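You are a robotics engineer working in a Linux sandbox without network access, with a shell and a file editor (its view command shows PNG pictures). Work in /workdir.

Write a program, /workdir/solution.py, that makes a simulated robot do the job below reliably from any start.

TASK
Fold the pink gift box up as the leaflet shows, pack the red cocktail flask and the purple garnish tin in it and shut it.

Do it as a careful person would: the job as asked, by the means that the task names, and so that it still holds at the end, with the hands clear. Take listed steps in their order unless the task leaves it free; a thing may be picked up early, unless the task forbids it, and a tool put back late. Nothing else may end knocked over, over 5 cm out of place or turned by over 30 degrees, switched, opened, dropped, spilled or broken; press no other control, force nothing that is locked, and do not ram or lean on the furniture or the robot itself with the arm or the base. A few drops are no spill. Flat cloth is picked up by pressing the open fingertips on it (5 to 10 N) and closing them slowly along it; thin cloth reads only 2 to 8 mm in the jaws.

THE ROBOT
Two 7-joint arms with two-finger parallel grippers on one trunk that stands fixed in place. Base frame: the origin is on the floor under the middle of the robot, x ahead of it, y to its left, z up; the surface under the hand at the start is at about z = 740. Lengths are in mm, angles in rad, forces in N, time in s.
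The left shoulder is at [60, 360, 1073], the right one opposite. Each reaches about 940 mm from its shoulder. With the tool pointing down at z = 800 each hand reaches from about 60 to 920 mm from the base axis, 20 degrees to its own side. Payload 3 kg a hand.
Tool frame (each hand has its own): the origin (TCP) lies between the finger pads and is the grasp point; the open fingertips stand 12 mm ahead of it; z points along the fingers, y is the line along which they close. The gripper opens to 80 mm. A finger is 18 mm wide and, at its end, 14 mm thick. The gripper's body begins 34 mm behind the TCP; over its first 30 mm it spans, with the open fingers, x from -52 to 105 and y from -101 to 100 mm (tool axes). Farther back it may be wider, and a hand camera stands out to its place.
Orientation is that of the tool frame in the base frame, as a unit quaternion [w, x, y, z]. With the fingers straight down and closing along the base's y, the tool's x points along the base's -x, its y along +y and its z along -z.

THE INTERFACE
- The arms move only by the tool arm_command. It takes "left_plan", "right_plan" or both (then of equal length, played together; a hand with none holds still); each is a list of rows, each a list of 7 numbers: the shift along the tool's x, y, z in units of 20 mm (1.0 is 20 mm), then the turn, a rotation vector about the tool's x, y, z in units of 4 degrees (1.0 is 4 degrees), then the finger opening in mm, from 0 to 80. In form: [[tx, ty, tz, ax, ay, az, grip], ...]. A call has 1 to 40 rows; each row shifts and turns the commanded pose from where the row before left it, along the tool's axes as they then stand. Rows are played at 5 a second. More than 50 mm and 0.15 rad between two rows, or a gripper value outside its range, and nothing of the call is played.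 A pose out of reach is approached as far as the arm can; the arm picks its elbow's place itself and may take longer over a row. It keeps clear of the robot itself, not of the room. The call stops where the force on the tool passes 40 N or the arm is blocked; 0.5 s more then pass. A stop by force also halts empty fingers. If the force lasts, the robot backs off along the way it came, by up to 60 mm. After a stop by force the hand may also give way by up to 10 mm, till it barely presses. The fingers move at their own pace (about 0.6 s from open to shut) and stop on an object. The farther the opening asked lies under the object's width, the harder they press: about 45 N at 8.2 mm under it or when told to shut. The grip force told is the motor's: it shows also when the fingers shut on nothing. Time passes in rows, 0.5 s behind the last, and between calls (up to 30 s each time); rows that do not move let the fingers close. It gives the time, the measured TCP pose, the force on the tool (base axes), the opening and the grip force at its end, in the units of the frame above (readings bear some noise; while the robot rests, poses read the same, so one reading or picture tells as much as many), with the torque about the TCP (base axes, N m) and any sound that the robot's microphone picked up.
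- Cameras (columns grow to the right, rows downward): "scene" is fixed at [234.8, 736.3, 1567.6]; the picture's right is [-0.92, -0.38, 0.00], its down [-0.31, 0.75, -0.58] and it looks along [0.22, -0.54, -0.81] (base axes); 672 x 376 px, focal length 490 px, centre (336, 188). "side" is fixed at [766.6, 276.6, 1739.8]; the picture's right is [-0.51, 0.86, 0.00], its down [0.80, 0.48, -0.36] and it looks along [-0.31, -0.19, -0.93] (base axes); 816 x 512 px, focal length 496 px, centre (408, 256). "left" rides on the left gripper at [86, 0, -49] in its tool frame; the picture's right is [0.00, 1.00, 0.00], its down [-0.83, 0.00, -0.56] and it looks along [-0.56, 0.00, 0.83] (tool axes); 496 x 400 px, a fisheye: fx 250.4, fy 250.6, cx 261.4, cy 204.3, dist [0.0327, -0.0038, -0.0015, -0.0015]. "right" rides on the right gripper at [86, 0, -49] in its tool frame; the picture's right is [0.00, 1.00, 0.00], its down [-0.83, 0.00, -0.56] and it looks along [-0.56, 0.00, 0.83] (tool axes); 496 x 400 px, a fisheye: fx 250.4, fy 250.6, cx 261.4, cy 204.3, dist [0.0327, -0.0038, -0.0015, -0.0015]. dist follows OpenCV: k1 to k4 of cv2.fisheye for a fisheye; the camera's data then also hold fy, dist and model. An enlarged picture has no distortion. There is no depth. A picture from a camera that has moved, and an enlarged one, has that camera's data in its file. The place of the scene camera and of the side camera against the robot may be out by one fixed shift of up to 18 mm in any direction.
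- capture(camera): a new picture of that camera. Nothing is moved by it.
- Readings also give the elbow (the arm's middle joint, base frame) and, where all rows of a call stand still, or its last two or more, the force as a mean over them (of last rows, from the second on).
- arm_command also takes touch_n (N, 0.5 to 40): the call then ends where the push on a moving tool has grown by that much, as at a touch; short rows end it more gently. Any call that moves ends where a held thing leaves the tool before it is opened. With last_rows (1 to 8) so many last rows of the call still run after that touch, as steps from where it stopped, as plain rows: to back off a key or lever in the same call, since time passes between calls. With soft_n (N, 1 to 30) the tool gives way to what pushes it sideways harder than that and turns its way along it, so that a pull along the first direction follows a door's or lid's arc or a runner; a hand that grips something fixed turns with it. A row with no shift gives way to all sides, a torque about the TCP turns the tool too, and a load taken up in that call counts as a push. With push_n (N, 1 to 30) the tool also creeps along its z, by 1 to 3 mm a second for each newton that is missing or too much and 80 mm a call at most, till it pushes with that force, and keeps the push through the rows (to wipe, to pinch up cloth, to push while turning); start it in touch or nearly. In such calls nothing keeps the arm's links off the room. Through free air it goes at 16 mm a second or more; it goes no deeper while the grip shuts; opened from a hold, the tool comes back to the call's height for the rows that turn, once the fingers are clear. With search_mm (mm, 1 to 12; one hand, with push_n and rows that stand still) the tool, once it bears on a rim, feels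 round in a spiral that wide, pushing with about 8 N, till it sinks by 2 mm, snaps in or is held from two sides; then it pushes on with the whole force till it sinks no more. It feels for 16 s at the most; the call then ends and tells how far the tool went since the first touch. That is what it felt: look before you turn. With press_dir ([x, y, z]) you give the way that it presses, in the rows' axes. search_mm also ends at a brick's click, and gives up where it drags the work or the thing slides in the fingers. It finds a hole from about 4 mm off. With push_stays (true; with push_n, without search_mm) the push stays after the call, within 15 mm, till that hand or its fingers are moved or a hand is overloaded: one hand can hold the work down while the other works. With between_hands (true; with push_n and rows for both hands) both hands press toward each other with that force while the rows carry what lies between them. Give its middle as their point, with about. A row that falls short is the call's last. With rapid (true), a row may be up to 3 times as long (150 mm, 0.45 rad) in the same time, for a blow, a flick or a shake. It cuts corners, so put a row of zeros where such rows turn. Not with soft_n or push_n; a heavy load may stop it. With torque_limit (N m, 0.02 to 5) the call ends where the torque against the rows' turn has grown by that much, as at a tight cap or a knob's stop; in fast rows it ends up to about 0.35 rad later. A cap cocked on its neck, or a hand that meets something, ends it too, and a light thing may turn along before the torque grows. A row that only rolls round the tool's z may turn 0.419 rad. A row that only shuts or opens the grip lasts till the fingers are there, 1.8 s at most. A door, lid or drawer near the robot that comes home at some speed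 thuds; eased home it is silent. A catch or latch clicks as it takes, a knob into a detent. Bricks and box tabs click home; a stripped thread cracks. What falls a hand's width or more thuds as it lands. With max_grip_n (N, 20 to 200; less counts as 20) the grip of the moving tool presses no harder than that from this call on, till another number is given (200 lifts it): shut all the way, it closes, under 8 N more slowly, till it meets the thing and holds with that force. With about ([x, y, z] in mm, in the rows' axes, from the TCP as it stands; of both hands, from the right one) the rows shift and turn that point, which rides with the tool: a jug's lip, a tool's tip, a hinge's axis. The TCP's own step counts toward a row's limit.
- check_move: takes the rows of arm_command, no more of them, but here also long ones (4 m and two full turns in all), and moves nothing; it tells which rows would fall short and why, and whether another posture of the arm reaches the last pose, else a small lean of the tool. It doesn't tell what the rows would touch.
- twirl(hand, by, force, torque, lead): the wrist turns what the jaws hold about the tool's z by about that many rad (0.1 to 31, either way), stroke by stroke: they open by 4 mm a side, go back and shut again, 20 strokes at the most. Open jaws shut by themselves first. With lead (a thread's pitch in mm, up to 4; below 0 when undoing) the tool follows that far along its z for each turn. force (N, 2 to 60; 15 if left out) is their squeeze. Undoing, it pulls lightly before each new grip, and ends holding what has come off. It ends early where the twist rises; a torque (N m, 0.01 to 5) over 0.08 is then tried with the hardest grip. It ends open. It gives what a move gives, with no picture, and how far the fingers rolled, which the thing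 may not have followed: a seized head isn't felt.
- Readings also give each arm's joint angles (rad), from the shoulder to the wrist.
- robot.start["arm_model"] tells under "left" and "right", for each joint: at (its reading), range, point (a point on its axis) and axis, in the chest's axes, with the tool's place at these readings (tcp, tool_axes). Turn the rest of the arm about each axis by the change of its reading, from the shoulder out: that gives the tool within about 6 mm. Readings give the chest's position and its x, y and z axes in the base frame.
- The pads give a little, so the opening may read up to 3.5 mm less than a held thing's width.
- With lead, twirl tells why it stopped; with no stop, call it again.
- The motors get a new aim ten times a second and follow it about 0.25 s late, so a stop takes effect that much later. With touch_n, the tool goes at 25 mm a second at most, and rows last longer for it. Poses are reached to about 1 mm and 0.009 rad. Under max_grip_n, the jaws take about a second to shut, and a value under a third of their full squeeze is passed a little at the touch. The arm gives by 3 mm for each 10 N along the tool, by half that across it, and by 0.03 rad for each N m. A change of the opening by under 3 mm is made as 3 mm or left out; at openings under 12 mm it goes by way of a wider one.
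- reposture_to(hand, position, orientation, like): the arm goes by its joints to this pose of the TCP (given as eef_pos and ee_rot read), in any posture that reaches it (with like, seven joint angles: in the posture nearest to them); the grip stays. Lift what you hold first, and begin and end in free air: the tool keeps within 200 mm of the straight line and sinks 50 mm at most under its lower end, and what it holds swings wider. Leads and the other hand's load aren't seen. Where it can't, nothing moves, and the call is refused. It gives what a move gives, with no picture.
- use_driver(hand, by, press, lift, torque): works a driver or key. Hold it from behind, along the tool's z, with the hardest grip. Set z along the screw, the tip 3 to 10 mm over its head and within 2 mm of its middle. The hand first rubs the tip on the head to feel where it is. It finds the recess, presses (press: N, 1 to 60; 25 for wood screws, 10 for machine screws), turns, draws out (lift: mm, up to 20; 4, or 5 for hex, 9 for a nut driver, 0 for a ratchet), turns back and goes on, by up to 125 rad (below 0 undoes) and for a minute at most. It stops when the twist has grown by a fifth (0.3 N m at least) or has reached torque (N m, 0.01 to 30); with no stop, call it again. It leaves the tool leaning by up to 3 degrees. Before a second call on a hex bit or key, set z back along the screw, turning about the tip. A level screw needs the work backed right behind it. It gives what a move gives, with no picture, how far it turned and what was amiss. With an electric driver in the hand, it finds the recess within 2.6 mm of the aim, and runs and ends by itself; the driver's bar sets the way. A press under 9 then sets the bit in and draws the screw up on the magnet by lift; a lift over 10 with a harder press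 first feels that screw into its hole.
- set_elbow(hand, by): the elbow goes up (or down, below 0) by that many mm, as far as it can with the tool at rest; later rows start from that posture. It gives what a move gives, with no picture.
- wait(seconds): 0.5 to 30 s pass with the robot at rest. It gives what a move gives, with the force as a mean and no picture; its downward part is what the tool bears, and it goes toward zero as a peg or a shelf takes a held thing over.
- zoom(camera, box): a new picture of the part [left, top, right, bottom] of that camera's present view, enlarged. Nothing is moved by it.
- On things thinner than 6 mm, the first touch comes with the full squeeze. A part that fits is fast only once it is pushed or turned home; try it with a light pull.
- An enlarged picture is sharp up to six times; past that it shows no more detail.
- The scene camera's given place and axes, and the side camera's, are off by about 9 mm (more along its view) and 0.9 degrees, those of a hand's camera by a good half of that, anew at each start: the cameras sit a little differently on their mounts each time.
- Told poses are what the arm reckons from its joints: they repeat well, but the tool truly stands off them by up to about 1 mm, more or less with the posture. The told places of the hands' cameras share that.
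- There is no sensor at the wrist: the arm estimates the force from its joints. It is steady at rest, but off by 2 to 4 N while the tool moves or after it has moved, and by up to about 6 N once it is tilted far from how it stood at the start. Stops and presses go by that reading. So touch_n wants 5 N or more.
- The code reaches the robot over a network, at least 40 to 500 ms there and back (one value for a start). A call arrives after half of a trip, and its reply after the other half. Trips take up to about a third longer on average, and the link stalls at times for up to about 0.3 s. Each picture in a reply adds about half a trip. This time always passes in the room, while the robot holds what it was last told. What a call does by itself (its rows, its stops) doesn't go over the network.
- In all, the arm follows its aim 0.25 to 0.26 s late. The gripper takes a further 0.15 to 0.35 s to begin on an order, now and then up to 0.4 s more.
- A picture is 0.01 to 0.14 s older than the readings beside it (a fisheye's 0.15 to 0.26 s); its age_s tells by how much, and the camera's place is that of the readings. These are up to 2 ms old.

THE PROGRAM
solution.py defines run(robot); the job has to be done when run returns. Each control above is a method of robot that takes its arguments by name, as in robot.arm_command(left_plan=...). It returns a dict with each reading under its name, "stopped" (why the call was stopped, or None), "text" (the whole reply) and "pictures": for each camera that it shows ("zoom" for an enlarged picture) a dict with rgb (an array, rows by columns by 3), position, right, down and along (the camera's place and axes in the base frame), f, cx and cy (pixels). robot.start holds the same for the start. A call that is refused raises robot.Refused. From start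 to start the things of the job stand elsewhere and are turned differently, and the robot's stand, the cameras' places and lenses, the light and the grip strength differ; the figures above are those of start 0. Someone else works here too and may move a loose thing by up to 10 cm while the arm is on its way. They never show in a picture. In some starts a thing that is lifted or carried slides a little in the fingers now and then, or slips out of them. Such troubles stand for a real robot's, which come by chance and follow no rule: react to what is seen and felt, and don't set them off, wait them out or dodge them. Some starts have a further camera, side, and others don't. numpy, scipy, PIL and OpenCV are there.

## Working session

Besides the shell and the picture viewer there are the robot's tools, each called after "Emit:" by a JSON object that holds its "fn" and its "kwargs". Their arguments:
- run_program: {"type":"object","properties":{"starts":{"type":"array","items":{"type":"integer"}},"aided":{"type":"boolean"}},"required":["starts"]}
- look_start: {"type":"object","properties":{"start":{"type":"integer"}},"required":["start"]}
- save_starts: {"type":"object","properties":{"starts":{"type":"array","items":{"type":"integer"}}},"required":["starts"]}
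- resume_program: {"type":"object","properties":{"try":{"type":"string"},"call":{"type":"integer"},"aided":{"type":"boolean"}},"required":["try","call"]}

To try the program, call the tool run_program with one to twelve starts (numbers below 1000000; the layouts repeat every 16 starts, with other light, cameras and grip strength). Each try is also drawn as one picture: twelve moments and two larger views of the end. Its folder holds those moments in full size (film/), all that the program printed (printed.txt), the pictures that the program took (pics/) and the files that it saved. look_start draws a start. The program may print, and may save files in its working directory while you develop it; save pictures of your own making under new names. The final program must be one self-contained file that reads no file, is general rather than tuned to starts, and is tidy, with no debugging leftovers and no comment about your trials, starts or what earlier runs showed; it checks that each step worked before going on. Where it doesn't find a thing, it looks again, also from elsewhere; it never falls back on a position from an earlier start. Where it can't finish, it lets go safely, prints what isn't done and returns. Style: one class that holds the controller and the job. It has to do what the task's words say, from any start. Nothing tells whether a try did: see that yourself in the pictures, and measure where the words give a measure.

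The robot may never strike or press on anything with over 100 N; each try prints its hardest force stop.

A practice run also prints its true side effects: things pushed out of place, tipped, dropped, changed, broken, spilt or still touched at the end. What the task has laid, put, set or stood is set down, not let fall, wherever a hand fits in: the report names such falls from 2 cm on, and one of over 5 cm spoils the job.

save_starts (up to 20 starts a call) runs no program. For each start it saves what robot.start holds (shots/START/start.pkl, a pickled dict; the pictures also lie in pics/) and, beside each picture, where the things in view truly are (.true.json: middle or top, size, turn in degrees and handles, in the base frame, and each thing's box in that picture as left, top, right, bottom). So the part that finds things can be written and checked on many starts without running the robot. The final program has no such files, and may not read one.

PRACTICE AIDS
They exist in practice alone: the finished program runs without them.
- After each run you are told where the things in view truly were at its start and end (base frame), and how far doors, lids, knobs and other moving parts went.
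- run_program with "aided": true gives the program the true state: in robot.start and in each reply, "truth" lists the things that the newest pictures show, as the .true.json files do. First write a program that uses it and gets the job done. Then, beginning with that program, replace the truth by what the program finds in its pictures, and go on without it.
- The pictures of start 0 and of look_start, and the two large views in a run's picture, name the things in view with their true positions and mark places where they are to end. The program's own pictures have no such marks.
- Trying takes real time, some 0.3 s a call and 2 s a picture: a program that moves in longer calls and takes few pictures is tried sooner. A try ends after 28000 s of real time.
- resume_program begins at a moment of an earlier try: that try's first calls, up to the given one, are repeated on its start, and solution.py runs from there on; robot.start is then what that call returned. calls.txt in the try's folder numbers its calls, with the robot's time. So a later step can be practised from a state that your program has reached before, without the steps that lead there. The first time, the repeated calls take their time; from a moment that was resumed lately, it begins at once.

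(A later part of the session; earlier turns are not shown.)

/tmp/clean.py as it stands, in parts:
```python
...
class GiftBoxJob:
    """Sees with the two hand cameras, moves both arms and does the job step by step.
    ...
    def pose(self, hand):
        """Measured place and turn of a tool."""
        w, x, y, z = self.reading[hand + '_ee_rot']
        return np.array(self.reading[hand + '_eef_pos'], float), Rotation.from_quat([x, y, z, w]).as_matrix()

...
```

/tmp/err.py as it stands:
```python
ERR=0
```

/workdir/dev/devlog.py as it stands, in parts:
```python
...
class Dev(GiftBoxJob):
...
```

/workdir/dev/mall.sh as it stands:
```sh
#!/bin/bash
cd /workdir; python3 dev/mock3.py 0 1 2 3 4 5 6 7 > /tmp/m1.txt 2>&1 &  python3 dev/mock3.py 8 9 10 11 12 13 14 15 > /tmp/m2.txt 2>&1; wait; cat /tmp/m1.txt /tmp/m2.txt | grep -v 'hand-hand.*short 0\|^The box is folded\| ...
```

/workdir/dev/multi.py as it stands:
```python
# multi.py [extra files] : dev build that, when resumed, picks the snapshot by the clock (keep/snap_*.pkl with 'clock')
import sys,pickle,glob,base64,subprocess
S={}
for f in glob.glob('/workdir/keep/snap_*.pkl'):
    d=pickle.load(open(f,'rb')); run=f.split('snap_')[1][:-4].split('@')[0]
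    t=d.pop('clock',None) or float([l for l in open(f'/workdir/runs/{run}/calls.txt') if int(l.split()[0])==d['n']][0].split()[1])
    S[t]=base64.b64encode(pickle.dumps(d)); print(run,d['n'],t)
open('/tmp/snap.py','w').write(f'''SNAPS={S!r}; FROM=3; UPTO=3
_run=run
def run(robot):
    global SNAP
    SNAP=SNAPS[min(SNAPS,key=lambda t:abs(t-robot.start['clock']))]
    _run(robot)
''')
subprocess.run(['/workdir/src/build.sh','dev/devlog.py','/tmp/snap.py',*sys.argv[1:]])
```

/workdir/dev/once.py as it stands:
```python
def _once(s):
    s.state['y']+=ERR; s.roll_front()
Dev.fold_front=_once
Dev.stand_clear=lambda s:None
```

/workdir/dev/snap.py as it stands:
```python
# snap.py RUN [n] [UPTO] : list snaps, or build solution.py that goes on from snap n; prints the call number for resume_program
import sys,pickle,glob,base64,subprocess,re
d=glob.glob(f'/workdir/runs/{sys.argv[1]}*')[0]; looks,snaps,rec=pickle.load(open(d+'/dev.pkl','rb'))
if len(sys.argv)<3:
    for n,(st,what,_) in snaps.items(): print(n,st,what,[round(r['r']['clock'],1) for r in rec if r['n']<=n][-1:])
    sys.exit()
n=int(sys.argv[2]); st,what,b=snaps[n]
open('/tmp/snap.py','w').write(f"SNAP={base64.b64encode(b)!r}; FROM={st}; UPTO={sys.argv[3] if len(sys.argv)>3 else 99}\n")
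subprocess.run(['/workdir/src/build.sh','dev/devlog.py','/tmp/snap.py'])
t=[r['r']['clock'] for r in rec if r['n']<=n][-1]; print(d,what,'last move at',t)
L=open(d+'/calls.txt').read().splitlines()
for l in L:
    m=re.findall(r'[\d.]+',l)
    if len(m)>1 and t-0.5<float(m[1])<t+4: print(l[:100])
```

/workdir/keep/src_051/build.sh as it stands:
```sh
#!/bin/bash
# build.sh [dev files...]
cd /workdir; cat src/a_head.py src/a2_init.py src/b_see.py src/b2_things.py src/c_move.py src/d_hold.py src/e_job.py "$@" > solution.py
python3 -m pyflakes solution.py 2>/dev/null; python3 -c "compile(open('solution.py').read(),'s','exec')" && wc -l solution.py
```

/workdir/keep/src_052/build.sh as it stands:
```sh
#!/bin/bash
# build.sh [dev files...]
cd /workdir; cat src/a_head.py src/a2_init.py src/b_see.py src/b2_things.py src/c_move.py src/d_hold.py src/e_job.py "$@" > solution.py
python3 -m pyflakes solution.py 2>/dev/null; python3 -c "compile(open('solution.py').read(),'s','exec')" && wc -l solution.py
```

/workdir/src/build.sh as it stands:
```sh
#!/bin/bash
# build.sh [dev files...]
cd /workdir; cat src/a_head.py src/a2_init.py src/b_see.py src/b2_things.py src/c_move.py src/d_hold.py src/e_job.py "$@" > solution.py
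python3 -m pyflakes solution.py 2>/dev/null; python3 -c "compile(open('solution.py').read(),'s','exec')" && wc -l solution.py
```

Emit:
{"fn": "resume_program", "kwargs": {"try": "052_start53", "call": 232, "aided": true}}

```text
start 53: the program ran to its end; ended at 419 s after 34 calls; force stops 0; side effects: none; picture: runs/058_start53/film.png
truly, at the start (base frame, mm): pink gift box middle [588.0, 75.0, 741.0], turned 172.0 degrees; red cocktail flask middle [637.0, -339.0, 749.0], turned 161.0 degrees; pink gift box inside top [588.0, 74.0, 743.0], turned 172.0 degrees; purple garnish tin middle [532.0, -333.0, 748.0], turned -108.0 degrees; pink gift box front wall middle [604.0, 182.0, 741.0], turned to -0.0 degrees (shut 90.0, open 0.0); pink gift box wall top middle [608.0, 212.0, 741.0], turned to -0.0 degrees (shut 90.0, open 0.0); pink gift box inner wall middle [612.0, 241.0, 741.0], turned to -0.0 degrees (shut 90.0, open 0.0); pink gift box right front ear middle [502.0, 197.0, 741.0], turned to -0.0 degrees (shut 90.0, open 0.0); pink gift box left front ear middle [706.0, 167.0, 741.0], turned to -0.0 degrees (shut 90.0, open 0.0); pink gift box right side middle [486.0, 90.0, 741.0], turned to -0.0 degrees (shut 90.0, open 0.0); pink gift box left side middle [690.0, 60.0, 741.0], turned to -0.0 degrees (shut 90.0, open 0.0); pink gift box lid flap middle [543.0, -231.0, 741.0], turned to 0.0 degrees (shut 90.0, open 0.0); pink gift box back wall middle [573.0, -32.0, 741.0], turned to -0.0 degrees (shut 90.0, open 0.0); pink gift box right back ear middle [471.0, -16.0, 741.0], turned to 0.0 degrees (shut 90.0, open 0.0); pink gift box left back ear middle [675.0, -46.0, 741.0], turned to 0.0 degrees (shut 90.0, open 0.0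); leaflet middle [891.0, 310.0, 873.0], turned -86.0 degrees
truly, at the end (base frame, mm): pink gift box middle [551.0, 176.0, 741.0], turned 179.0 degrees; red cocktail flask middle [637.0, -339.0, 749.0], turned 161.0 degrees; pink gift box inside top [551.0, 174.0, 743.0], turned 179.0 degrees; purple garnish tin middle [532.0, -333.0, 748.0], turned -108.0 degrees; pink gift box lid middle [547.0, -35.0, 741.0], turned to -0.0 degrees (shut 90.0, open 0.0); pink gift box wall top middle [553.0, 254.0, 795.0], turned to 89.2 degrees (shut 90.0, open 0.0); pink gift box right lid wing middle [454.0, -37.0, 742.0], turned to 0.0 degrees (shut 90.0, open 0.0); pink gift box right back ear middle [501.0, 94.0, 768.0], turned to 80.1 degrees (shut 90.0, open 0.0); pink gift box back wall middle [549.0, 68.0, 741.0], turned to -0.0 degrees (shut 90.0, open 0.0); pink gift box front wall middle [553.0, 258.0, 768.0], turned to 89.5 degrees (shut 90.0, open 0.0); pink gift box right front ear middle [505.0, 255.0, 768.0], turned to 89.6 degrees (shut 90.0, open 0.0); pink gift box left back ear middle [597.0, 92.0, 768.0], turned to 81.0 degrees (shut 90.0, open 0.0); pink gift box inner wall middle [553.0, 251.0, 768.0], turned to 90.1 degrees (shut 90.0, open 0.0); pink gift box lid flap middle [544.0, -134.0, 741.0], turned to 0.0 degrees (shut 90.0, open 0.0); pink gift box left lid wing middle [639.0, -41.0, 742.0], turned to 0.0 degrees (shut 90.0, open 0.0); pink gift box left front ear middle [600.0, 253.0, 768.0], turned to 89.6 degrees (shut 90.0, open 0.0)
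truly, parts that move: pink gift box front wall turns from 90 (shut) to 0 (open) degrees: -0 at the start, -0 to 90.5 on the way, 89.5 at the end; pink gift box wall top turns from 90 (shut) to 0 (open) degrees: -0 at the start, -0 to 98.2 on the way, 89.2 at the end; pink gift box inner wall turns from 90 (shut) to 0 (open) degrees: -0 at the start, -0 to 106.6 on the way, 90.1 at the end; pink gift box right front ear turns from 90 (shut) to 0 (open) degrees: -0 at the start, -0 to 90.5 on the way, 89.6 at the end; pink gift box left front ear turns from 90 (shut) to 0 (open) degrees: -0 at the start, -0 to 104.8 on the way, 89.6 at the end; pink gift box right side turns from 90 (shut) to 0 (open) degrees: -0 at the start, -0 to 90.1 on the way, 89.2 at the end; pink gift box left side turns from 90 (shut) to 0 (open) degrees: -0 at the start, -0 to 90.2 on the way, 89.2 at the end; pink gift box lid flap turns from 90 (shut) to 0 (open) degrees: 0 at the start, 0 to 0 on the way, 0 at the end
```

```bash
cd /workdir; python3 dev/rolltrace.py 058; python3 dev/trace.py 058 235 238 -b -c; tail -3 runs/058*/log.txt
```

```text
--- 058_start53
   ears [87, 83, 90, 78] err [-1.3  1.9]
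   #234 [217.6  46.6] F[1 1] g55 [49, 1, 1, 87, 83] 
   #235 [122.7  60.9] F[3 1] g55 [90, 4, 3, 90, 90] 
   #236 [103.1  68.9] F[-1 10] g55 [90, 72, 11, 90, 105] 
   #237 [64.9 55.7] F[2 2] g55 [90, 70, 9, 90, 98] 
   #238 [70.8 41.9] F[0 5] g55 [84, 91, 13, 89, 89] 
   #239 [62.7 36.3] F[7 7] g40 [90, 95, 18, 90, 92] 
   #240 [64.8 34. ] F[2 4] g33 [90, 98, 28, 90, 91] stopped in row 3 (left hand): the held t
   #241 [63.2 29. ] F[ 7 10] g35 [90, 98, 32, 90, 90] 
   #242 [66.  20.4] F[2 1] g27 [90, 98, 53, 90, 90] stopped in row 3 (left hand): the held t
   #243 [64.5 19.8] F[4 4] g29 [90, 97, 51, 90, 90] 
   #252 [73.7 18.3] F[-1  2] g38 [89, 97, 56, 90, 90] 
   #253 [80.1 19.3] F[-1  3] g17 [90, 69, 106, 90, 90] stopped in row 6 (left hand): the held t
   #254 [80.7 18.9] F[-3 10] g18 [90, 69, 107, 90, 90] 
   #255 [79.1 13.9] F[1 3] g22 [90, 76, 103, 90, 90] stopped in row 4 (left hand): the held t
   #256 [79.3 14. ] F[1 2] g12 [90, 76, 103, 90, 90] 
   #257 [77.3 14.7] F[1 0] g9 [90, 77, 103, 90, 90] 
   #258 [77.6 10.7] F[ 0 24] g9 [90, 80, 100, 90, 90] 
   #259 [77.6 10.8] F[0 2] g40 [90, 81, 98, 90, 90] 
   #260 [77.7 13. ] F[-1  0] g40 [90, 81, 98, 90, 90] 
   #261 [75.8  9.6] F[ 1 25] g40 [90, 89, 90, 90, 90] 
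   #262 [ 75.4 108.6] F[-2  1] g40 [90, 89, 90, 90, 90] 
   #263 [ 75.4 108.8] F[0 1] g40 [90, 89, 90, 90, 90] 
#235 368 roll_front/bend_rim l[122.7   0.3  60.9] F[3 1 1] g54.7 r[-52.4  74.3  32.8] F[-1  0 10] g2.7 c102 hand-hand T(550,179,89) fr90 ri4 s+90 fe+90 be+81 s-77 fe-90 be-82 
#236 374 roll_front/bend_rim l[103.1  -1.2  68.9] F[-1  2 10] g54.7 d[-0.9 -1.2  4.3] r[-52.6  74.1  32.8] F[-1  0  9] g2.7 c36 hand-hand T(551,178,88) ri72 in11 s-85 fe-105 
#237 377 roll_front/bend_rim l[64.9  0.1 55.7] F[2 2 2] g55.1 r[-52.7  74.1  32.8] F[-1  0  9] g2.7 c44 hand-hand ri70 in9 s-86 fe-98 
#238 379 roll_front/bend_rim l[70.8 -0.  41.9] F[ 0 -1  5] g55.1 r[-52.6  74.1  32.8] F[-1  0  9] g2.7 c49 hand-hand fr84 ri91 in13 fe+89 s-89 fe-89 
[419] #266 roll_front l n71 1.00 (549,175,88) e[-1.6 -0.4 -0.5] fr88/90
The box is folded, packed and shut.
END 419.0 T(551,176,89) fr90 ri89 in90 fe+90 be+80 fe-90 be-81
```

```bash
cd /workdir; cat > dev/fail.py <<'EOF'
_move=GiftBoxJob.move; _sq=GiftBoxJob.squeeze; _lg=GiftBoxJob.let_go
def move(s,hand,way,**k):
    _move(s,hand,way,**k)
    if s.tries==0 and k.get('rest')==10: raise RuntimeError('made-up trouble 1')
def squeeze(s,pose,step=4.0):
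    if s.tries==2 and pose[0][2]<760 and len(pose)==2: raise RuntimeError('made-up trouble 3')
    _sq(s,pose,step)
    if s.tries==1 and len(pose)==3 and pose[2]<30: raise RuntimeError('made-up trouble 2')
Dev.move=move; Dev.squeeze=squeeze
Dev.raise_front=lambda s:None
EOF
python3 dev/multi.py dev/fail.py >/dev/null
```

```text
(no output)
```

Emit:
{"fn": "resume_program", "kwargs": {"try": "052_start53", "call": 232, "aided": true}}

```text
start 53: the program ran to its end; ended at 591 s after 149 calls; force stops 0; side effects: none; picture: runs/059_start53/film.png
truly, at the start (base frame, mm): pink gift box middle [588.0, 75.0, 741.0], turned 172.0 degrees; red cocktail flask middle [637.0, -339.0, 749.0], turned 161.0 degrees; pink gift box inside top [588.0, 74.0, 743.0], turned 172.0 degrees; purple garnish tin middle [532.0, -333.0, 748.0], turned -108.0 degrees; pink gift box front wall middle [604.0, 182.0, 741.0], turned to -0.0 degrees (shut 90.0, open 0.0); pink gift box wall top middle [608.0, 212.0, 741.0], turned to -0.0 degrees (shut 90.0, open 0.0); pink gift box inner wall middle [612.0, 241.0, 741.0], turned to -0.0 degrees (shut 90.0, open 0.0); pink gift box right front ear middle [502.0, 197.0, 741.0], turned to -0.0 degrees (shut 90.0, open 0.0); pink gift box left front ear middle [706.0, 167.0, 741.0], turned to -0.0 degrees (shut 90.0, open 0.0); pink gift box right side middle [486.0, 90.0, 741.0], turned to -0.0 degrees (shut 90.0, open 0.0); pink gift box left side middle [690.0, 60.0, 741.0], turned to -0.0 degrees (shut 90.0, open 0.0); pink gift box lid flap middle [543.0, -231.0, 741.0], turned to 0.0 degrees (shut 90.0, open 0.0); pink gift box back wall middle [573.0, -32.0, 741.0], turned to -0.0 degrees (shut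 90.0, open 0.0); pink gift box right back ear middle [471.0, -16.0, 741.0], turned to 0.0 degrees (shut 90.0, open 0.0); pink gift box left back ear middle [675.0, -46.0, 741.0], turned to 0.0 degrees (shut 90.0, open 0.0); leaflet middle [891.0, 310.0, 873.0], turned -86.0 degrees
truly, at the end (base frame, mm): pink gift box middle [551.0, 170.0, 742.0], turned 176.0 degrees; red cocktail flask middle [637.0, -339.0, 749.0], turned 161.0 degrees; pink gift box inside top [551.0, 169.0, 743.0], turned 176.0 degrees; purple garnish tin middle [532.0, -333.0, 748.0], turned -108.0 degrees; pink gift box lid flap middle [530.0, -139.0, 742.0], turned to 0.0 degrees (shut 90.0, open 0.0); red oak chip tin middle [545.0, 620.0, 763.0], turned -90.0 degrees; pink gift box right lid wing middle [444.0, -38.0, 742.0], turned to 0.0 degrees (shut 90.0, open 0.0); pink gift box lid middle [537.0, -41.0, 741.0], turned to 0.0 degrees (shut 90.0, open 0.0); pink gift box wall top middle [556.0, 249.0, 795.0], turned to 88.9 degrees (shut 90.0, open 0.0); blue almond dish middle [650.0, 615.0, 754.0], turned -90.0 degrees; pink gift box left lid wing middle [629.0, -50.0, 742.0], turned to 0.1 degrees (shut 90.0, open 0.0); pink gift box right front ear middle [509.0, 252.0, 768.0], turned to 89.6 degrees (shut 90.0, open 0.0); pink gift box right back ear middle [498.0, 90.0, 768.0], turned to 80.0 degrees (shut 90.0, open 0.0); pink gift box front wall middle [556.0, 252.0, 768.0], turned to 89.5 degrees (shut 90.0, open 0.0); pink gift box inner wall middle [556.0, 245.0, 768.0], turned to 90.4 degrees (shut 90.0, open 0.0); pink gift box back wall middle [543.0, 62.0, 742.0], turned to -0.0 degrees (shut 90.0, open 0.0)
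truly, parts that move: pink gift box front wall turns from 90 (shut) to 0 (open) degrees: -0 at the start, -0 to 90.7 on the way, 89.5 at the end; pink gift box wall top turns from 90 (shut) to 0 (open) degrees: -0 at the start, -0 to 98 on the way, 88.9 at the end; pink gift box inner wall turns from 90 (shut) to 0 (open) degrees: -0 at the start, -0 to 101.8 on the way, 90.4 at the end; pink gift box right front ear turns from 90 (shut) to 0 (open) degrees: -0 at the start, -0 to 96.1 on the way, 89.6 at the end; pink gift box left front ear turns from 90 (shut) to 0 (open) degrees: -0 at the start, -0 to 104.9 on the way, 89.6 at the end; pink gift box right side turns from 90 (shut) to 0 (open) degrees: -0 at the start, -0 to 90.2 on the way, 89.7 at the end; pink gift box left side turns from 90 (shut) to 0 (open) degrees: -0 at the start, -0 to 90.1 on the way, 89.2 at the end; pink gift box lid flap turns from 90 (shut) to 0 (open) degrees: 0 at the start, 0 to 0 on the way, 0 at the end
```

```bash
cd /workdir; python3 dev/rolltrace.py 059; grep -v "held thing" runs/059*/log.txt | cut -c1-170
```

```text
--- 059_start53
   ears [87, 83, 90, 78] err [-1.3  1.9]
   #234 [217.6  46.6] F[1 1] g55 [49, 1, 1, 87, 83] 
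   #235 [123.1  60.8] F[3 1] g55 [89, 4, 3, 90, 89] 
   #236 [103.3  69. ] F[-1 10] g55 [90, 71, 11, 90, 105] 
   #266 [217.6  45.5] F[0 0] g55 [50, 41, 1, 87, 83] 
   #267 [121.8  61.3] F[0 2] g55 [72, 55, 3, 88, 85] 
   #268 [103.1  66.1] F[2 5] g55 [81, 89, 10, 89, 96] 
   #269 [64.3 56. ] F[1 2] g55 [90, 74, 6, 90, 97] 
   #270 [71.2 41.3] F[-1  4] g55 [84, 93, 12, 89, 89] 
   #271 [63.4 36.5] F[9 8] g41 [90, 96, 17, 90, 90] 
   #272 [64.6 30.6] F[0 1] g35 [90, 98, 32, 90, 90] stopped in row 3 (left hand): the held t
   #273 [63.  29.1] F[ 8 10] g35 [90, 98, 32, 90, 90] 
   #274 [65.3 20.7] F[1 2] g29 [90, 98, 50, 90, 90] stopped in row 3 (left hand): the held t
   #275 [64.8 20.6] F[3 6] g29 [90, 98, 50, 90, 90] 
   #306 [115.6  57.2] F[0 2] g80 [48, 64, 28, 87, 83] 
   #307 [57.6 72.8] F[2 0] g80 [86, 52, 24, 89, 97] 
   #308 [66.4 65.3] F[-1  1] g57 [85, 49, 24, 89, 92] 
   #309 [64.4 36.3] F[10  7] g32 [90, 85, 42, 90, 93] stopped in row 11 (left hand): the held 
   #310 [60.7 36.3] F[8 5] g41 [90, 81, 35, 90, 93] 
   #311 [62.4 33.5] F[1 2] g33 [89, 90, 39, 90, 91] stopped in row 2 (left hand): the held t
   #312 [61.1 28. ] F[7 7] g35 [90, 93, 41, 90, 91] 
   #313 [62.9 21.9] F[-2  6] g31 [90, 97, 49, 90, 90] stopped in row 3 (left hand): the held t
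   #314 [64.3 19.7] F[-2  3] g28 [90, 97, 54, 90, 90] 
   #321 [75.2 18.1] F[-2  1] g36 [89, 96, 58, 90, 90] 
   #322 [81.6 17.5] F[0 2] g19 [90, 77, 102, 90, 90] stopped in row 6 (left hand): the held t
   #323 [82.3 15.9] F[-1  4] g19 [90, 78, 101, 90, 90] 
   #324 [79.6 14.7] F[-1  2] g11 [90, 79, 101, 90, 90] stopped in row 5 (left hand): the held t
   #325 [79.5 14.7] F[-1  3] g11 [90, 79, 101, 90, 90] 
   #326 [77.  14.7] F[0 1] g10 [90, 80, 100, 90, 90] 
   #353 [115.9  56.7] F[0 0] g80 [90, 80, 99, 90, 90] 
   #354 [57.8 73.2] F[1 0] g80 [90, 80, 99, 90, 90] 
   #355 [66.6 65. ] F[-1  1] g56 [90, 80, 99, 90, 90] 
   #356 [62.1 35.7] F[4 5] g41 [90, 82, 98, 90, 91] 
   #357 [63.  28.2] F[7 5] g36 [90, 82, 98, 90, 91] 
   #358 [66.  20.5] F[5 3] g30 [90, 82, 97, 90, 90] 
   #365 [74.4 19. ] F[0 1] g38 [90, 82, 97, 90, 90] 
   #366 [83.2 15.9] F[-2  2] g19 [90, 82, 97, 90, 90] 
   #367 [79.6 14.7] F[0 1] g12 [90, 83, 98, 90, 90] 
   #368 [77.7 14.9] F[-1  0] g10 [90, 83, 97, 90, 90] 
   #369 [77.5 10.4] F[-2 22] g9 [90, 84, 96, 90, 90] 
   #370 [77.6 10.5] F[0 0] g40 [90, 84, 95, 90, 90] 
   #371 [78.3 13.9] F[-2 -1] g40 [90, 84, 95, 90, 90] 
   #372 [76.3  9.5] F[ 1 22] g40 [90, 89, 90, 90, 91] 
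   #373 [ 76.2 109.4] F[-1  1] g40 [90, 89, 90, 90, 90] 
   #374 [ 76.1 109.7] F[-1  1] g40 [90, 89, 90, 90, 90] 
== #232 lock the front wall
lock the front wall: made-up trouble 1
[391] #250 find_box l n340 0.92 (550,176,88) e[-0.5 -2.1 -0.1] fr51/51 ri18/41 in29/1 s+75/75
[399] #254 clamp l n65 1.00 (549,177,88) e[-1.9 -1.3 -0. ] ri18/41 in30/1 s+75/75
[404] #258 pinch_side r n108 0.97 (550,176,88) e[-1.  -1.6 -0.4] ri17/41 in29/1
[409] #263 clamp l n43 0.98 (549,176,88) e[-1.4 -0.7  0. ] ri17/41 in29/1
lock the front wall: made-up trouble 2
[454] #290 find_box l n321 0.94 (551,171,87) e[-0.5 -2.2 -0.3] fr51/52 ri62/57 in20/25 s+74/75
[461] #294 clamp l n74 1.00 (549,172,87) e[-1.6 -0.9 -0.3] s+75/75
[467] #298 pinch_side r n107 0.88 (549,171,87) e[-1.9 -2.1 -0.2] 
[472] #303 clamp l n46 1.00 (548,172,86) e[-1.6 -0.3 -0.4] in19/25
lock the front wall: made-up trouble 3
[524] #338 find_box l n433 1.00 (549,169,86) e[-1.1 -2.1 -0.3] fr89/90 ri53/80 in51/99 s+89/89 fe+82/90 fe-83/90
[531] #342 clamp l n78 1.00 (548,170,86) e[-2.  -0.4 -0.6] ri53/80 in51/99 s+89/89 fe+82/90 fe-83/90
[535] #345 pinch_side r n85 0.80 (548,169,86) e[-2.5 -1.5 -0.3] ri53/80 in51/99 fe+82/90 fe-83/90
[540] #350 clamp l n81 1.00 (546,172,86) e[-1.7 -0.7 -0.3] ri53/80 in51/99 fe+82/90 fe-82/90
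  NOTE #351 catch_strip/roll_front: heard: click, click
[583] #377 roll_front l n68 1.00 (549,169,86) e[-1.9 -1.1 -0.5] fr88/90
The box is folded, packed and shut.
END 591.0 T(551,170,86) fr90 ri89 in90 fe+90 be+80
```

```bash
cd /workdir; echo "ERR=-3" > /tmp/err.py; python3 dev/multi.py dev/once.py /tmp/err.py >/dev/null
```

```text
(no output)
```

Emit:
{"fn": "resume_program", "kwargs": {"try": "052_start53", "call": 232, "aided": true}}

```text
start 53: the program ran to its end; ended at 417 s after 32 calls; force stops 0; side effects: none; picture: runs/060_start53/film.png
truly, at the start (base frame, mm): pink gift box middle [588.0, 75.0, 741.0], turned 172.0 degrees; red cocktail flask middle [637.0, -339.0, 749.0], turned 161.0 degrees; pink gift box inside top [588.0, 74.0, 743.0], turned 172.0 degrees; purple garnish tin middle [532.0, -333.0, 748.0], turned -108.0 degrees; pink gift box front wall middle [604.0, 182.0, 741.0], turned to -0.0 degrees (shut 90.0, open 0.0); pink gift box wall top middle [608.0, 212.0, 741.0], turned to -0.0 degrees (shut 90.0, open 0.0); pink gift box inner wall middle [612.0, 241.0, 741.0], turned to -0.0 degrees (shut 90.0, open 0.0); pink gift box right front ear middle [502.0, 197.0, 741.0], turned to -0.0 degrees (shut 90.0, open 0.0); pink gift box left front ear middle [706.0, 167.0, 741.0], turned to -0.0 degrees (shut 90.0, open 0.0); pink gift box right side middle [486.0, 90.0, 741.0], turned to -0.0 degrees (shut 90.0, open 0.0); pink gift box left side middle [690.0, 60.0, 741.0], turned to -0.0 degrees (shut 90.0, open 0.0); pink gift box lid flap middle [543.0, -231.0, 741.0], turned to 0.0 degrees (shut 90.0, open 0.0); pink gift box back wall middle [573.0, -32.0, 741.0], turned to -0.0 degrees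 (shut 90.0, open 0.0); pink gift box right back ear middle [471.0, -16.0, 741.0], turned to 0.0 degrees (shut 90.0, open 0.0); pink gift box left back ear middle [675.0, -46.0, 741.0], turned to 0.0 degrees (shut 90.0, open 0.0); leaflet middle [891.0, 310.0, 873.0], turned -86.0 degrees
truly, at the end (base frame, mm): pink gift box middle [550.0, 173.0, 742.0], turned 178.0 degrees; red cocktail flask middle [637.0, -339.0, 749.0], turned 161.0 degrees; pink gift box inside top [550.0, 171.0, 743.0], turned 178.0 degrees; purple garnish tin middle [532.0, -333.0, 748.0], turned -108.0 degrees; pink gift box lid middle [544.0, -38.0, 741.0], turned to 0.0 degrees (shut 90.0, open 0.0); pink gift box wall top middle [552.0, 251.0, 795.0], turned to 89.7 degrees (shut 90.0, open 0.0); pink gift box right lid wing middle [452.0, -39.0, 742.0], turned to 0.0 degrees (shut 90.0, open 0.0); pink gift box right back ear middle [500.0, 91.0, 768.0], turned to 80.2 degrees (shut 90.0, open 0.0); pink gift box back wall middle [547.0, 65.0, 742.0], turned to -0.0 degrees (shut 90.0, open 0.0); pink gift box front wall middle [553.0, 255.0, 768.0], turned to 89.5 degrees (shut 90.0, open 0.0); pink gift box left back ear middle [596.0, 89.0, 768.0], turned to 81.1 degrees (shut 90.0, open 0.0); pink gift box right front ear middle [505.0, 253.0, 768.0], turned to 89.6 degrees (shut 90.0, open 0.0); pink gift box inner wall middle [552.0, 248.0, 768.0], turned to 89.5 degrees (shut 90.0, open 0.0); pink gift box lid flap middle [542.0, -137.0, 741.0], turned to 0.0 degrees (shut 90.0, open 0.0); pink gift box left lid wing middle [637.0, -44.0, 742.0], turned to 0.0 degrees (shut 90.0, open 0.0); pink gift box left front ear middle [600.0, 250.0, 768.0], turned to 89.6 degrees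 (shut 90.0, open 0.0)
truly, parts that move: pink gift box front wall turns from 90 (shut) to 0 (open) degrees: -0 at the start, -0 to 90.5 on the way, 89.5 at the end; pink gift box wall top turns from 90 (shut) to 0 (open) degrees: -0 at the start, -0 to 98.1 on the way, 89.7 at the end; pink gift box inner wall turns from 90 (shut) to 0 (open) degrees: -0 at the start, -0 to 101.6 on the way, 89.5 at the end; pink gift box right front ear turns from 90 (shut) to 0 (open) degrees: -0 at the start, -0 to 91.5 on the way, 89.6 at the end; pink gift box left front ear turns from 90 (shut) to 0 (open) degrees: -0 at the start, -0 to 105.3 on the way, 89.6 at the end; pink gift box right side turns from 90 (shut) to 0 (open) degrees: -0 at the start, -0 to 90.1 on the way, 89.2 at the end; pink gift box left side turns from 90 (shut) to 0 (open) degrees: -0 at the start, -0 to 90 on the way, 89.2 at the end; pink gift box lid flap turns from 90 (shut) to 0 (open) degrees: 0 at the start, 0 to 0 on the way, 0 at the end
```

```bash
cd /workdir; echo "ERR=6" > /tmp/err.py; python3 dev/multi.py dev/once.py /tmp/err.py >/dev/null
```

```text
(no output)
```

Emit:
{"fn": "resume_program", "kwargs": {"try": "052_start56", "call": 291, "aided": true}}

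```text
start 56: the program ran to its end; ended at 533 s after 29 calls; force stops 0; side effects: none; picture: runs/061_start56/film.png
truly, at the start (base frame, mm): pink gift box middle [571.0, 160.0, 741.0], turned -150.0 degrees; red cocktail flask middle [535.0, -191.0, 749.0], turned -138.0 degrees; pink gift box inside top [572.0, 158.0, 743.0], turned -150.0 degrees; purple garnish tin middle [853.0, -189.0, 748.0], turned 52.0 degrees; pink gift box left side middle [660.0, 212.0, 741.0], turned to -0.0 degrees (shut 90.0, open 0.0); pink gift box lid flap middle [727.0, -107.0, 741.0], turned to 0.0 degrees (shut 90.0, open 0.0); pink gift box left front ear middle [606.0, 305.0, 741.0], turned to -0.0 degrees (shut 90.0, open 0.0); pink gift box right lid wing middle [599.0, -72.0, 741.0], turned to 0.0 degrees (shut 90.0, open 0.0); leaflet middle [824.0, 422.0, 873.0], turned -82.0 degrees; pink gift box front wall middle [516.0, 253.0, 741.0], turned to -0.0 degrees (shut 90.0, open 0.0); pink gift box left back ear middle [714.0, 119.0, 741.0], turned to 0.0 degrees (shut 90.0, open 0.0); pink gift box wall top middle [501.0, 279.0, 741.0], turned to -0.0 degrees (shut 90.0, open 0.0); pink gift box lid middle [677.0, -22.0, 741.0], turned to 0.0 degrees (shut 90.0, open 0.0); pink gift box inner wall middle [486.0, 305.0, 741.0], turned to -0.0 degrees (shut 90.0, open 0.0); pink gift box back wall middle [625.0, 66.0, 741.0], turned to -0.0 degrees (shut 90.0, open 0.0); pink gift box right side middle [482.0, 108.0, 741.0], turned to -0.0 degrees (shut 90.0, open 0.0)
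truly, at the end (base frame, mm): pink gift box middle [501.0, 172.0, 742.0], turned -179.0 degrees; red cocktail flask middle [655.0, -210.0, 749.0], turned -93.0 degrees; pink gift box inside top [501.0, 170.0, 743.0], turned -179.0 degrees; purple garnish tin middle [793.0, -180.0, 748.0], turned 52.0 degrees; pink gift box lid middle [505.0, -40.0, 741.0], turned to 0.0 degrees (shut 90.0, open 0.0); pink gift box wall top middle [500.0, 250.0, 795.0], turned to 89.5 degrees (shut 90.0, open 0.0); pink gift box right lid wing middle [413.0, -45.0, 742.0], turned to 0.0 degrees (shut 90.0, open 0.0); pink gift box right back ear middle [455.0, 88.0, 768.0], turned to 80.4 degrees (shut 90.0, open 0.0); pink gift box back wall middle [503.0, 63.0, 742.0], turned to -0.0 degrees (shut 90.0, open 0.0); pink gift box front wall middle [500.0, 254.0, 768.0], turned to 89.5 degrees (shut 90.0, open 0.0); pink gift box left back ear middle [551.0, 90.0, 768.0], turned to 81.4 degrees (shut 90.0, open 0.0); pink gift box right front ear middle [452.0, 249.0, 768.0], turned to 89.6 degrees (shut 90.0, open 0.0); pink gift box inner wall middle [500.0, 246.0, 768.0], turned to 89.8 degrees (shut 90.0, open 0.0); pink gift box lid flap middle [507.0, -138.0, 742.0], turned to 0.0 degrees (shut 90.0, open 0.0); pink gift box left lid wing middle [598.0, -41.0, 742.0], turned to 0.1 degrees (shut 90.0, open 0.0); pink gift box left front ear middle [547.0, 251.0, 768.0], turned to 89.6 degrees (shut 90.0, open 0.0)
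truly, parts that move: pink gift box left side turns from 90 (shut) to 0 (open) degrees: -0 at the start, -0 to 90.5 on the way, 89.2 at the end; pink gift box lid flap turns from 90 (shut) to 0 (open) degrees: 0 at the start, 0 to 0 on the way, 0 at the end; pink gift box left front ear turns from 90 (shut) to 0 (open) degrees: -0 at the start, -0 to 107.6 on the way, 89.6 at the end; pink gift box right lid wing turns from 90 (shut) to 0 (open) degrees: 0 at the start, 0 to 0 on the way, 0 at the end; pink gift box front wall turns from 90 (shut) to 0 (open) degrees: -0 at the start, -0 to 90.7 on the way, 89.5 at the end; pink gift box left back ear turns from 90 (shut) to 0 (open) degrees: 0 at the start, 0 to 82.1 on the way, 81.4 at the end; pink gift box wall top turns from 90 (shut) to 0 (open) degrees: -0 at the start, -0 to 97.9 on the way, 89.5 at the end; pink gift box lid turns from 90 (shut) to 0 (open) degrees: 0 at the start, -0.1 to 0.1 on the way, 0 at the end
```

```bash
cd /workdir; python3 dev/rolltrace.py 060 061 | cut -c1-80
```

```text
--- 060_start53
   ears [87, 83, 90, 78] err [-4.3  1.9]
   #234 [217.1  45.8] F[1 2] g55 [49, 1, 1, 87, 83] 
   #235 [123.7  61.6] F[4 1] g55 [90, 5, 3, 90, 91] 
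   #236 [104.4  68.8] F[1 9] g55 [90, 73, 11, 92, 105] 
   #237 [65.2 56.5] F[3 2] g55 [90, 69, 9, 90, 98] 
   #238 [71.5 42.6] F[0 5] g55 [84, 90, 13, 89, 89] 
   #239 [66.1 36.8] F[13  6] g40 [90, 96, 18, 90, 90] stopped in row 7 (left han
   #240 [62.9 35.3] F[6 6] g41 [90, 97, 18, 90, 90] 
   #241 [64.4 29.4] F[0 2] g34 [90, 98, 34, 90, 90] stopped in row 4 (left hand)
   #242 [63. 29.] F[6 8] g34 [90, 98, 34, 90, 90] 
   #243 [65.7 21.6] F[0 2] g28 [90, 98, 52, 90, 90] stopped in row 3 (left hand)
   #244 [65.3 21.5] F[2 6] g28 [90, 98, 52, 90, 90] 
   #251 [73.9 18.2] F[-1  2] g38 [90, 96, 56, 90, 90] 
   #252 [80.3 19.4] F[-5 11] g20 [90, 72, 100, 90, 90] 
   #253 [79.5 15.6] F[-1  6] g11 [90, 79, 102, 90, 90] stopped in row 4 (left ha
   #254 [78.7 15.4] F[0 4] g11 [90, 80, 101, 90, 90] 
   #255 [77.2 14.9] F[0 1] g10 [90, 80, 101, 90, 90] 
   #256 [77.3 10.8] F[ 1 24] g9 [90, 81, 100, 90, 90] 
   #257 [77.3 10.9] F[-1  2] g40 [90, 81, 98, 90, 90] 
   #258 [77.5 13.7] F[0 1] g40 [90, 81, 98, 90, 90] 
   #259 [76.6  9.7] F[ 0 25] g40 [90, 90, 90, 90, 90] 
   #260 [ 76.5 109.1] F[1 1] g40 [90, 90, 90, 90, 90] 
   #261 [ 76.4 109.4] F[0 1] g40 [90, 90, 90, 90, 90] 
--- 061_start56
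   ears [87, 83, 90, 75] err [ 5.1 -0.2]
   #294 [217.4  45.8] F[-2  0] g55 [50, 1, 1, 87, 83] 
   #295 [122.2  61.1] F[0 1] g55 [84, 4, 3, 89, 88] 
   #296 [102.7  69.3] F[-1 10] g54 [88, 70, 9, 90, 108] 
   #297 [65.1 56.2] F[2 3] g54 [91, 66, 10, 94, 103] 
   #298 [70.2 41.7] F[-2  6] g55 [84, 92, 13, 89, 94] 
   #299 [59.  35.6] F[0 3] g40 [91, 90, 26, 96, 93] 
   #300 [59.7 26.8] F[2 4] g36 [90, 98, 35, 90, 91] 
   #301 [62.7 19.4] F[-1  3] g30 [90, 97, 51, 90, 90] 
   #308 [74.4 18. ] F[ 1 -2] g38 [89, 96, 56, 90, 90] 
   #309 [80.7 18.2] F[-7  8] g21 [90, 72, 98, 90, 90] 
   #310 [80.1 16. ] F[-1  6] g12 [90, 69, 109, 90, 90] 
   #311 [77.8 15.3] F[-2  2] g9 [90, 70, 110, 90, 90] 
   #312 [77.4 10.2] F[-4 24] g9 [90, 82, 99, 90, 90] 
   #313 [77.5 10.4] F[-1  0] g40 [90, 82, 97, 90, 90] 
   #314 [77.6 12.3] F[0 0] g40 [90, 82, 97, 90, 90] 
   #315 [76.7  9.4] F[-1 24] g40 [90, 90, 90, 90, 90] 
   #316 [ 76.3 108.8] F[-2 -1] g40 [90, 90, 90, 90, 90] 
   #317 [ 76.2 108.8] F[-1 -1] g40 [90, 90, 90, 90, 90] 
```

```bash
cd /workdir; src/build.sh; cp solution.py keep/solution_061.py; time dev/mall.sh | cut -c1-170 | head -70
```

```text
1656 solution.py
   haul tin right z 45 n 10 from [-395.   78.] turn 0
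   put right tin [ 580. -220.  755.] 0 False False
   haul flask right z 165 n 18 from [-289. -210.] turn -55
   haul tin right z 165 n 18 from [-370. -129.] turn -90
START 0 {'flask': 65, 'tin': -94} calls 451 time 784 [451.  150.3] reposture (34, 8)
  raise_far_side/square_up/pinch_side/approach/travel   14 upper-l6       sw[-6, -7] short 0 lim 0.22 l4
  fold_ear                                       11 motor-l7       sw[-5, 17] short 0 lim 0.06 l4
  raise_back                                     16 motor-hand     sw[3, -5] short 0 lim 0.16 l4
   haul flask right z 45 n 10 from [-308.  153.] turn 0
   put right flask [740. -70. 755.] 231 False False
   haul flask right z 165 n 10 from [-235. -239.] turn -51
   haul tin right z 165 n 18 from [-351. -229.] turn -90
START 1 {'flask': -80, 'tin': 117} calls 447 time 782 [501.  165.3] reposture (31, 5)
   haul tin right z 45 n 10 from [-242.  169.] turn 0
   put right tin [ 470. -245.  755.] 0 False False
   haul flask right z 165 n 26 from [-392. -108.] turn 1
   haul tin right z 165 n 26 from [-410.   31.] turn -90
START 2 {'flask': 34, 'tin': -55} calls 449 time 787 [501.  165.3] reposture (33, 5)
   haul flask right z 45 n 10 from [-307.  103.] turn 0
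   put right flask [ 760. -135.  755.] 167 False False
   haul tin left z 45 n 10 from [-305. -130.] turn 0
   put left tin [758. -44. 758.] 0 False False
   haul flask right z 165 n 18 from [-315. -212.] turn 13
   haul tin right z 165 n 18 from [-225. -210.] turn -90
START 3 {'flask': -95, 'tin': 161} calls 546 time 873 [551.  180.3] reposture (37, 5)
   haul flask right z 165 n 26 from [-510.   17.] turn -85
   haul tin right z 165 n 18 from [-451. -190.] turn -90
START 4 {'flask': 115, 'tin': 154} calls 420 time 757 [601.   160.99] reposture (29, 5)
   haul flask right z 165 n 26 from [-510.  -89.] turn -71
   haul tin right z 165 n 26 from [-513.   19.] turn -90
START 5 {'flask': 129, 'tin': 155} calls 420 time 760 [551.  180.3] reposture (29, 5)
  raise_far_side/fold                            17 motor-l6       sw[3, 13] short 0 lim 0.47 l4
  fold_ear                                       16 motor-l7       sw[-2, 18] short 0 lim 0.27 l4
   haul tin right z 45 n 10 from [-389.  -50.] turn 0
   put right tin [ 680. -150.  755.] 0 False False
   haul flask right z 45 n 10 from [-370. -171.] turn 0
   put right flask [710. -40. 755.] 106 False False
   haul flask right z 165 n 18 from [-205. -209.] turn -106
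   haul tin right z 165 n 18 from [-315. -179.] turn -90
START 6 {'flask': -29, 'tin': -40} calls 474 time 820 [501.  165.3] reposture (33, 5)
   haul tin right z 45 n 10 from [-399.  -91.] turn 0
   put right tin [ 740. -180.  755.] 0 False False
   haul flask right z 45 n 10 from [-247. -235.] turn 0
   put right flask [ 800. -100.  755.] 60 False False
   haul flask right z 165 n 18 from [-261. -199.] turn -60
   haul tin right z 165 n 18 from [-341. -139.] turn -90
START 7 {'flask': 17, 'tin': -24} calls 470 time 810 [601.   160.99] reposture (29, 3)
   haul flask right z 45 n 10 from [-277.  209.] turn 0
   put right flask [ 720. -200.  755.] -48 False False
   haul tin right z 45 n 10 from [-443.  -68.] turn 0
   put right tin [ 618. -220.  757.] 0 False False
   haul flask right z 165 n 18 from [-365. -219.] turn 48
   haul tin right z 165 n 18 from [-386. -118.] turn -90
START 8 {'flask': -34, 'tin': 227} calls 488 time 823 [501.  165.3] reposture (35, 5)
   haul flask right z 165 n 18 from [-415. -141.] turn -21
   haul tin right z 165 n 26 from [-475.  -23.] turn -90
START 9 {'flask': 82, 'tin': 117} calls 421 time 758 [551.  180.3] reposture (30, 4)
  fold_ear                                       16 motor-l7       sw[-2, 18] short 0 lim 0.27 l4
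   haul flask right z 165 n 26 from [-424.  -77.] turn 16
   haul tin right z 165 n 18 from [-447. -255.] turn -90
START 10 {'flask': 54, 'tin': 200} calls 421 time 755 [551.  180.3] reposture (30, 4)
  fold_ear                                       16 motor-l7       sw[-2, 18] short 0 lim 0.27 l4
   haul flask right z 165 n 26 from [-528.   -8.] turn -47
   haul tin right z 165 n 18 from [-394. -233.] turn -90
START 11 {'flask': 146, 'tin': 148} calls 424 time 760 [501.  165.3] reposture (33, 5)
   haul flask right z 165 n 18 from [-482. -289.] turn -64
   haul tin right z 165 n 26 from [-417.   14.] turn -90
START 12 {'flask': 237, 'tin': 59} calls 425 time 766 [451.  150.3] reposture (34, 8)
  fold_ear                                       12 motor-l7       sw[-5, 17] short 0 lim 0.06 l4
  raise_back                                     16 motor-hand     sw[3, -5] short 0 lim 0.16 l4
real	1m15.886s
user	2m26.004s
sys	0m0.195s
```

```bash
cd /workdir; grep -h "bend_rim\|roll_front\|Stopped\|Traceback" /tmp/m1.txt /tmp/m2.txt | cut -c1-150 | head; grep -c "The box is folded" /tmp/m1.txt /tmp/m2.txt; src/build.sh dev/devlog.py; for s in 62 63 64 65 66 67 68 69; do ls -d runs/*_start$s 2>/dev/null; done
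```

```text
/tmp/m1.txt:8
/tmp/m2.txt:8
1740 solution.py
```

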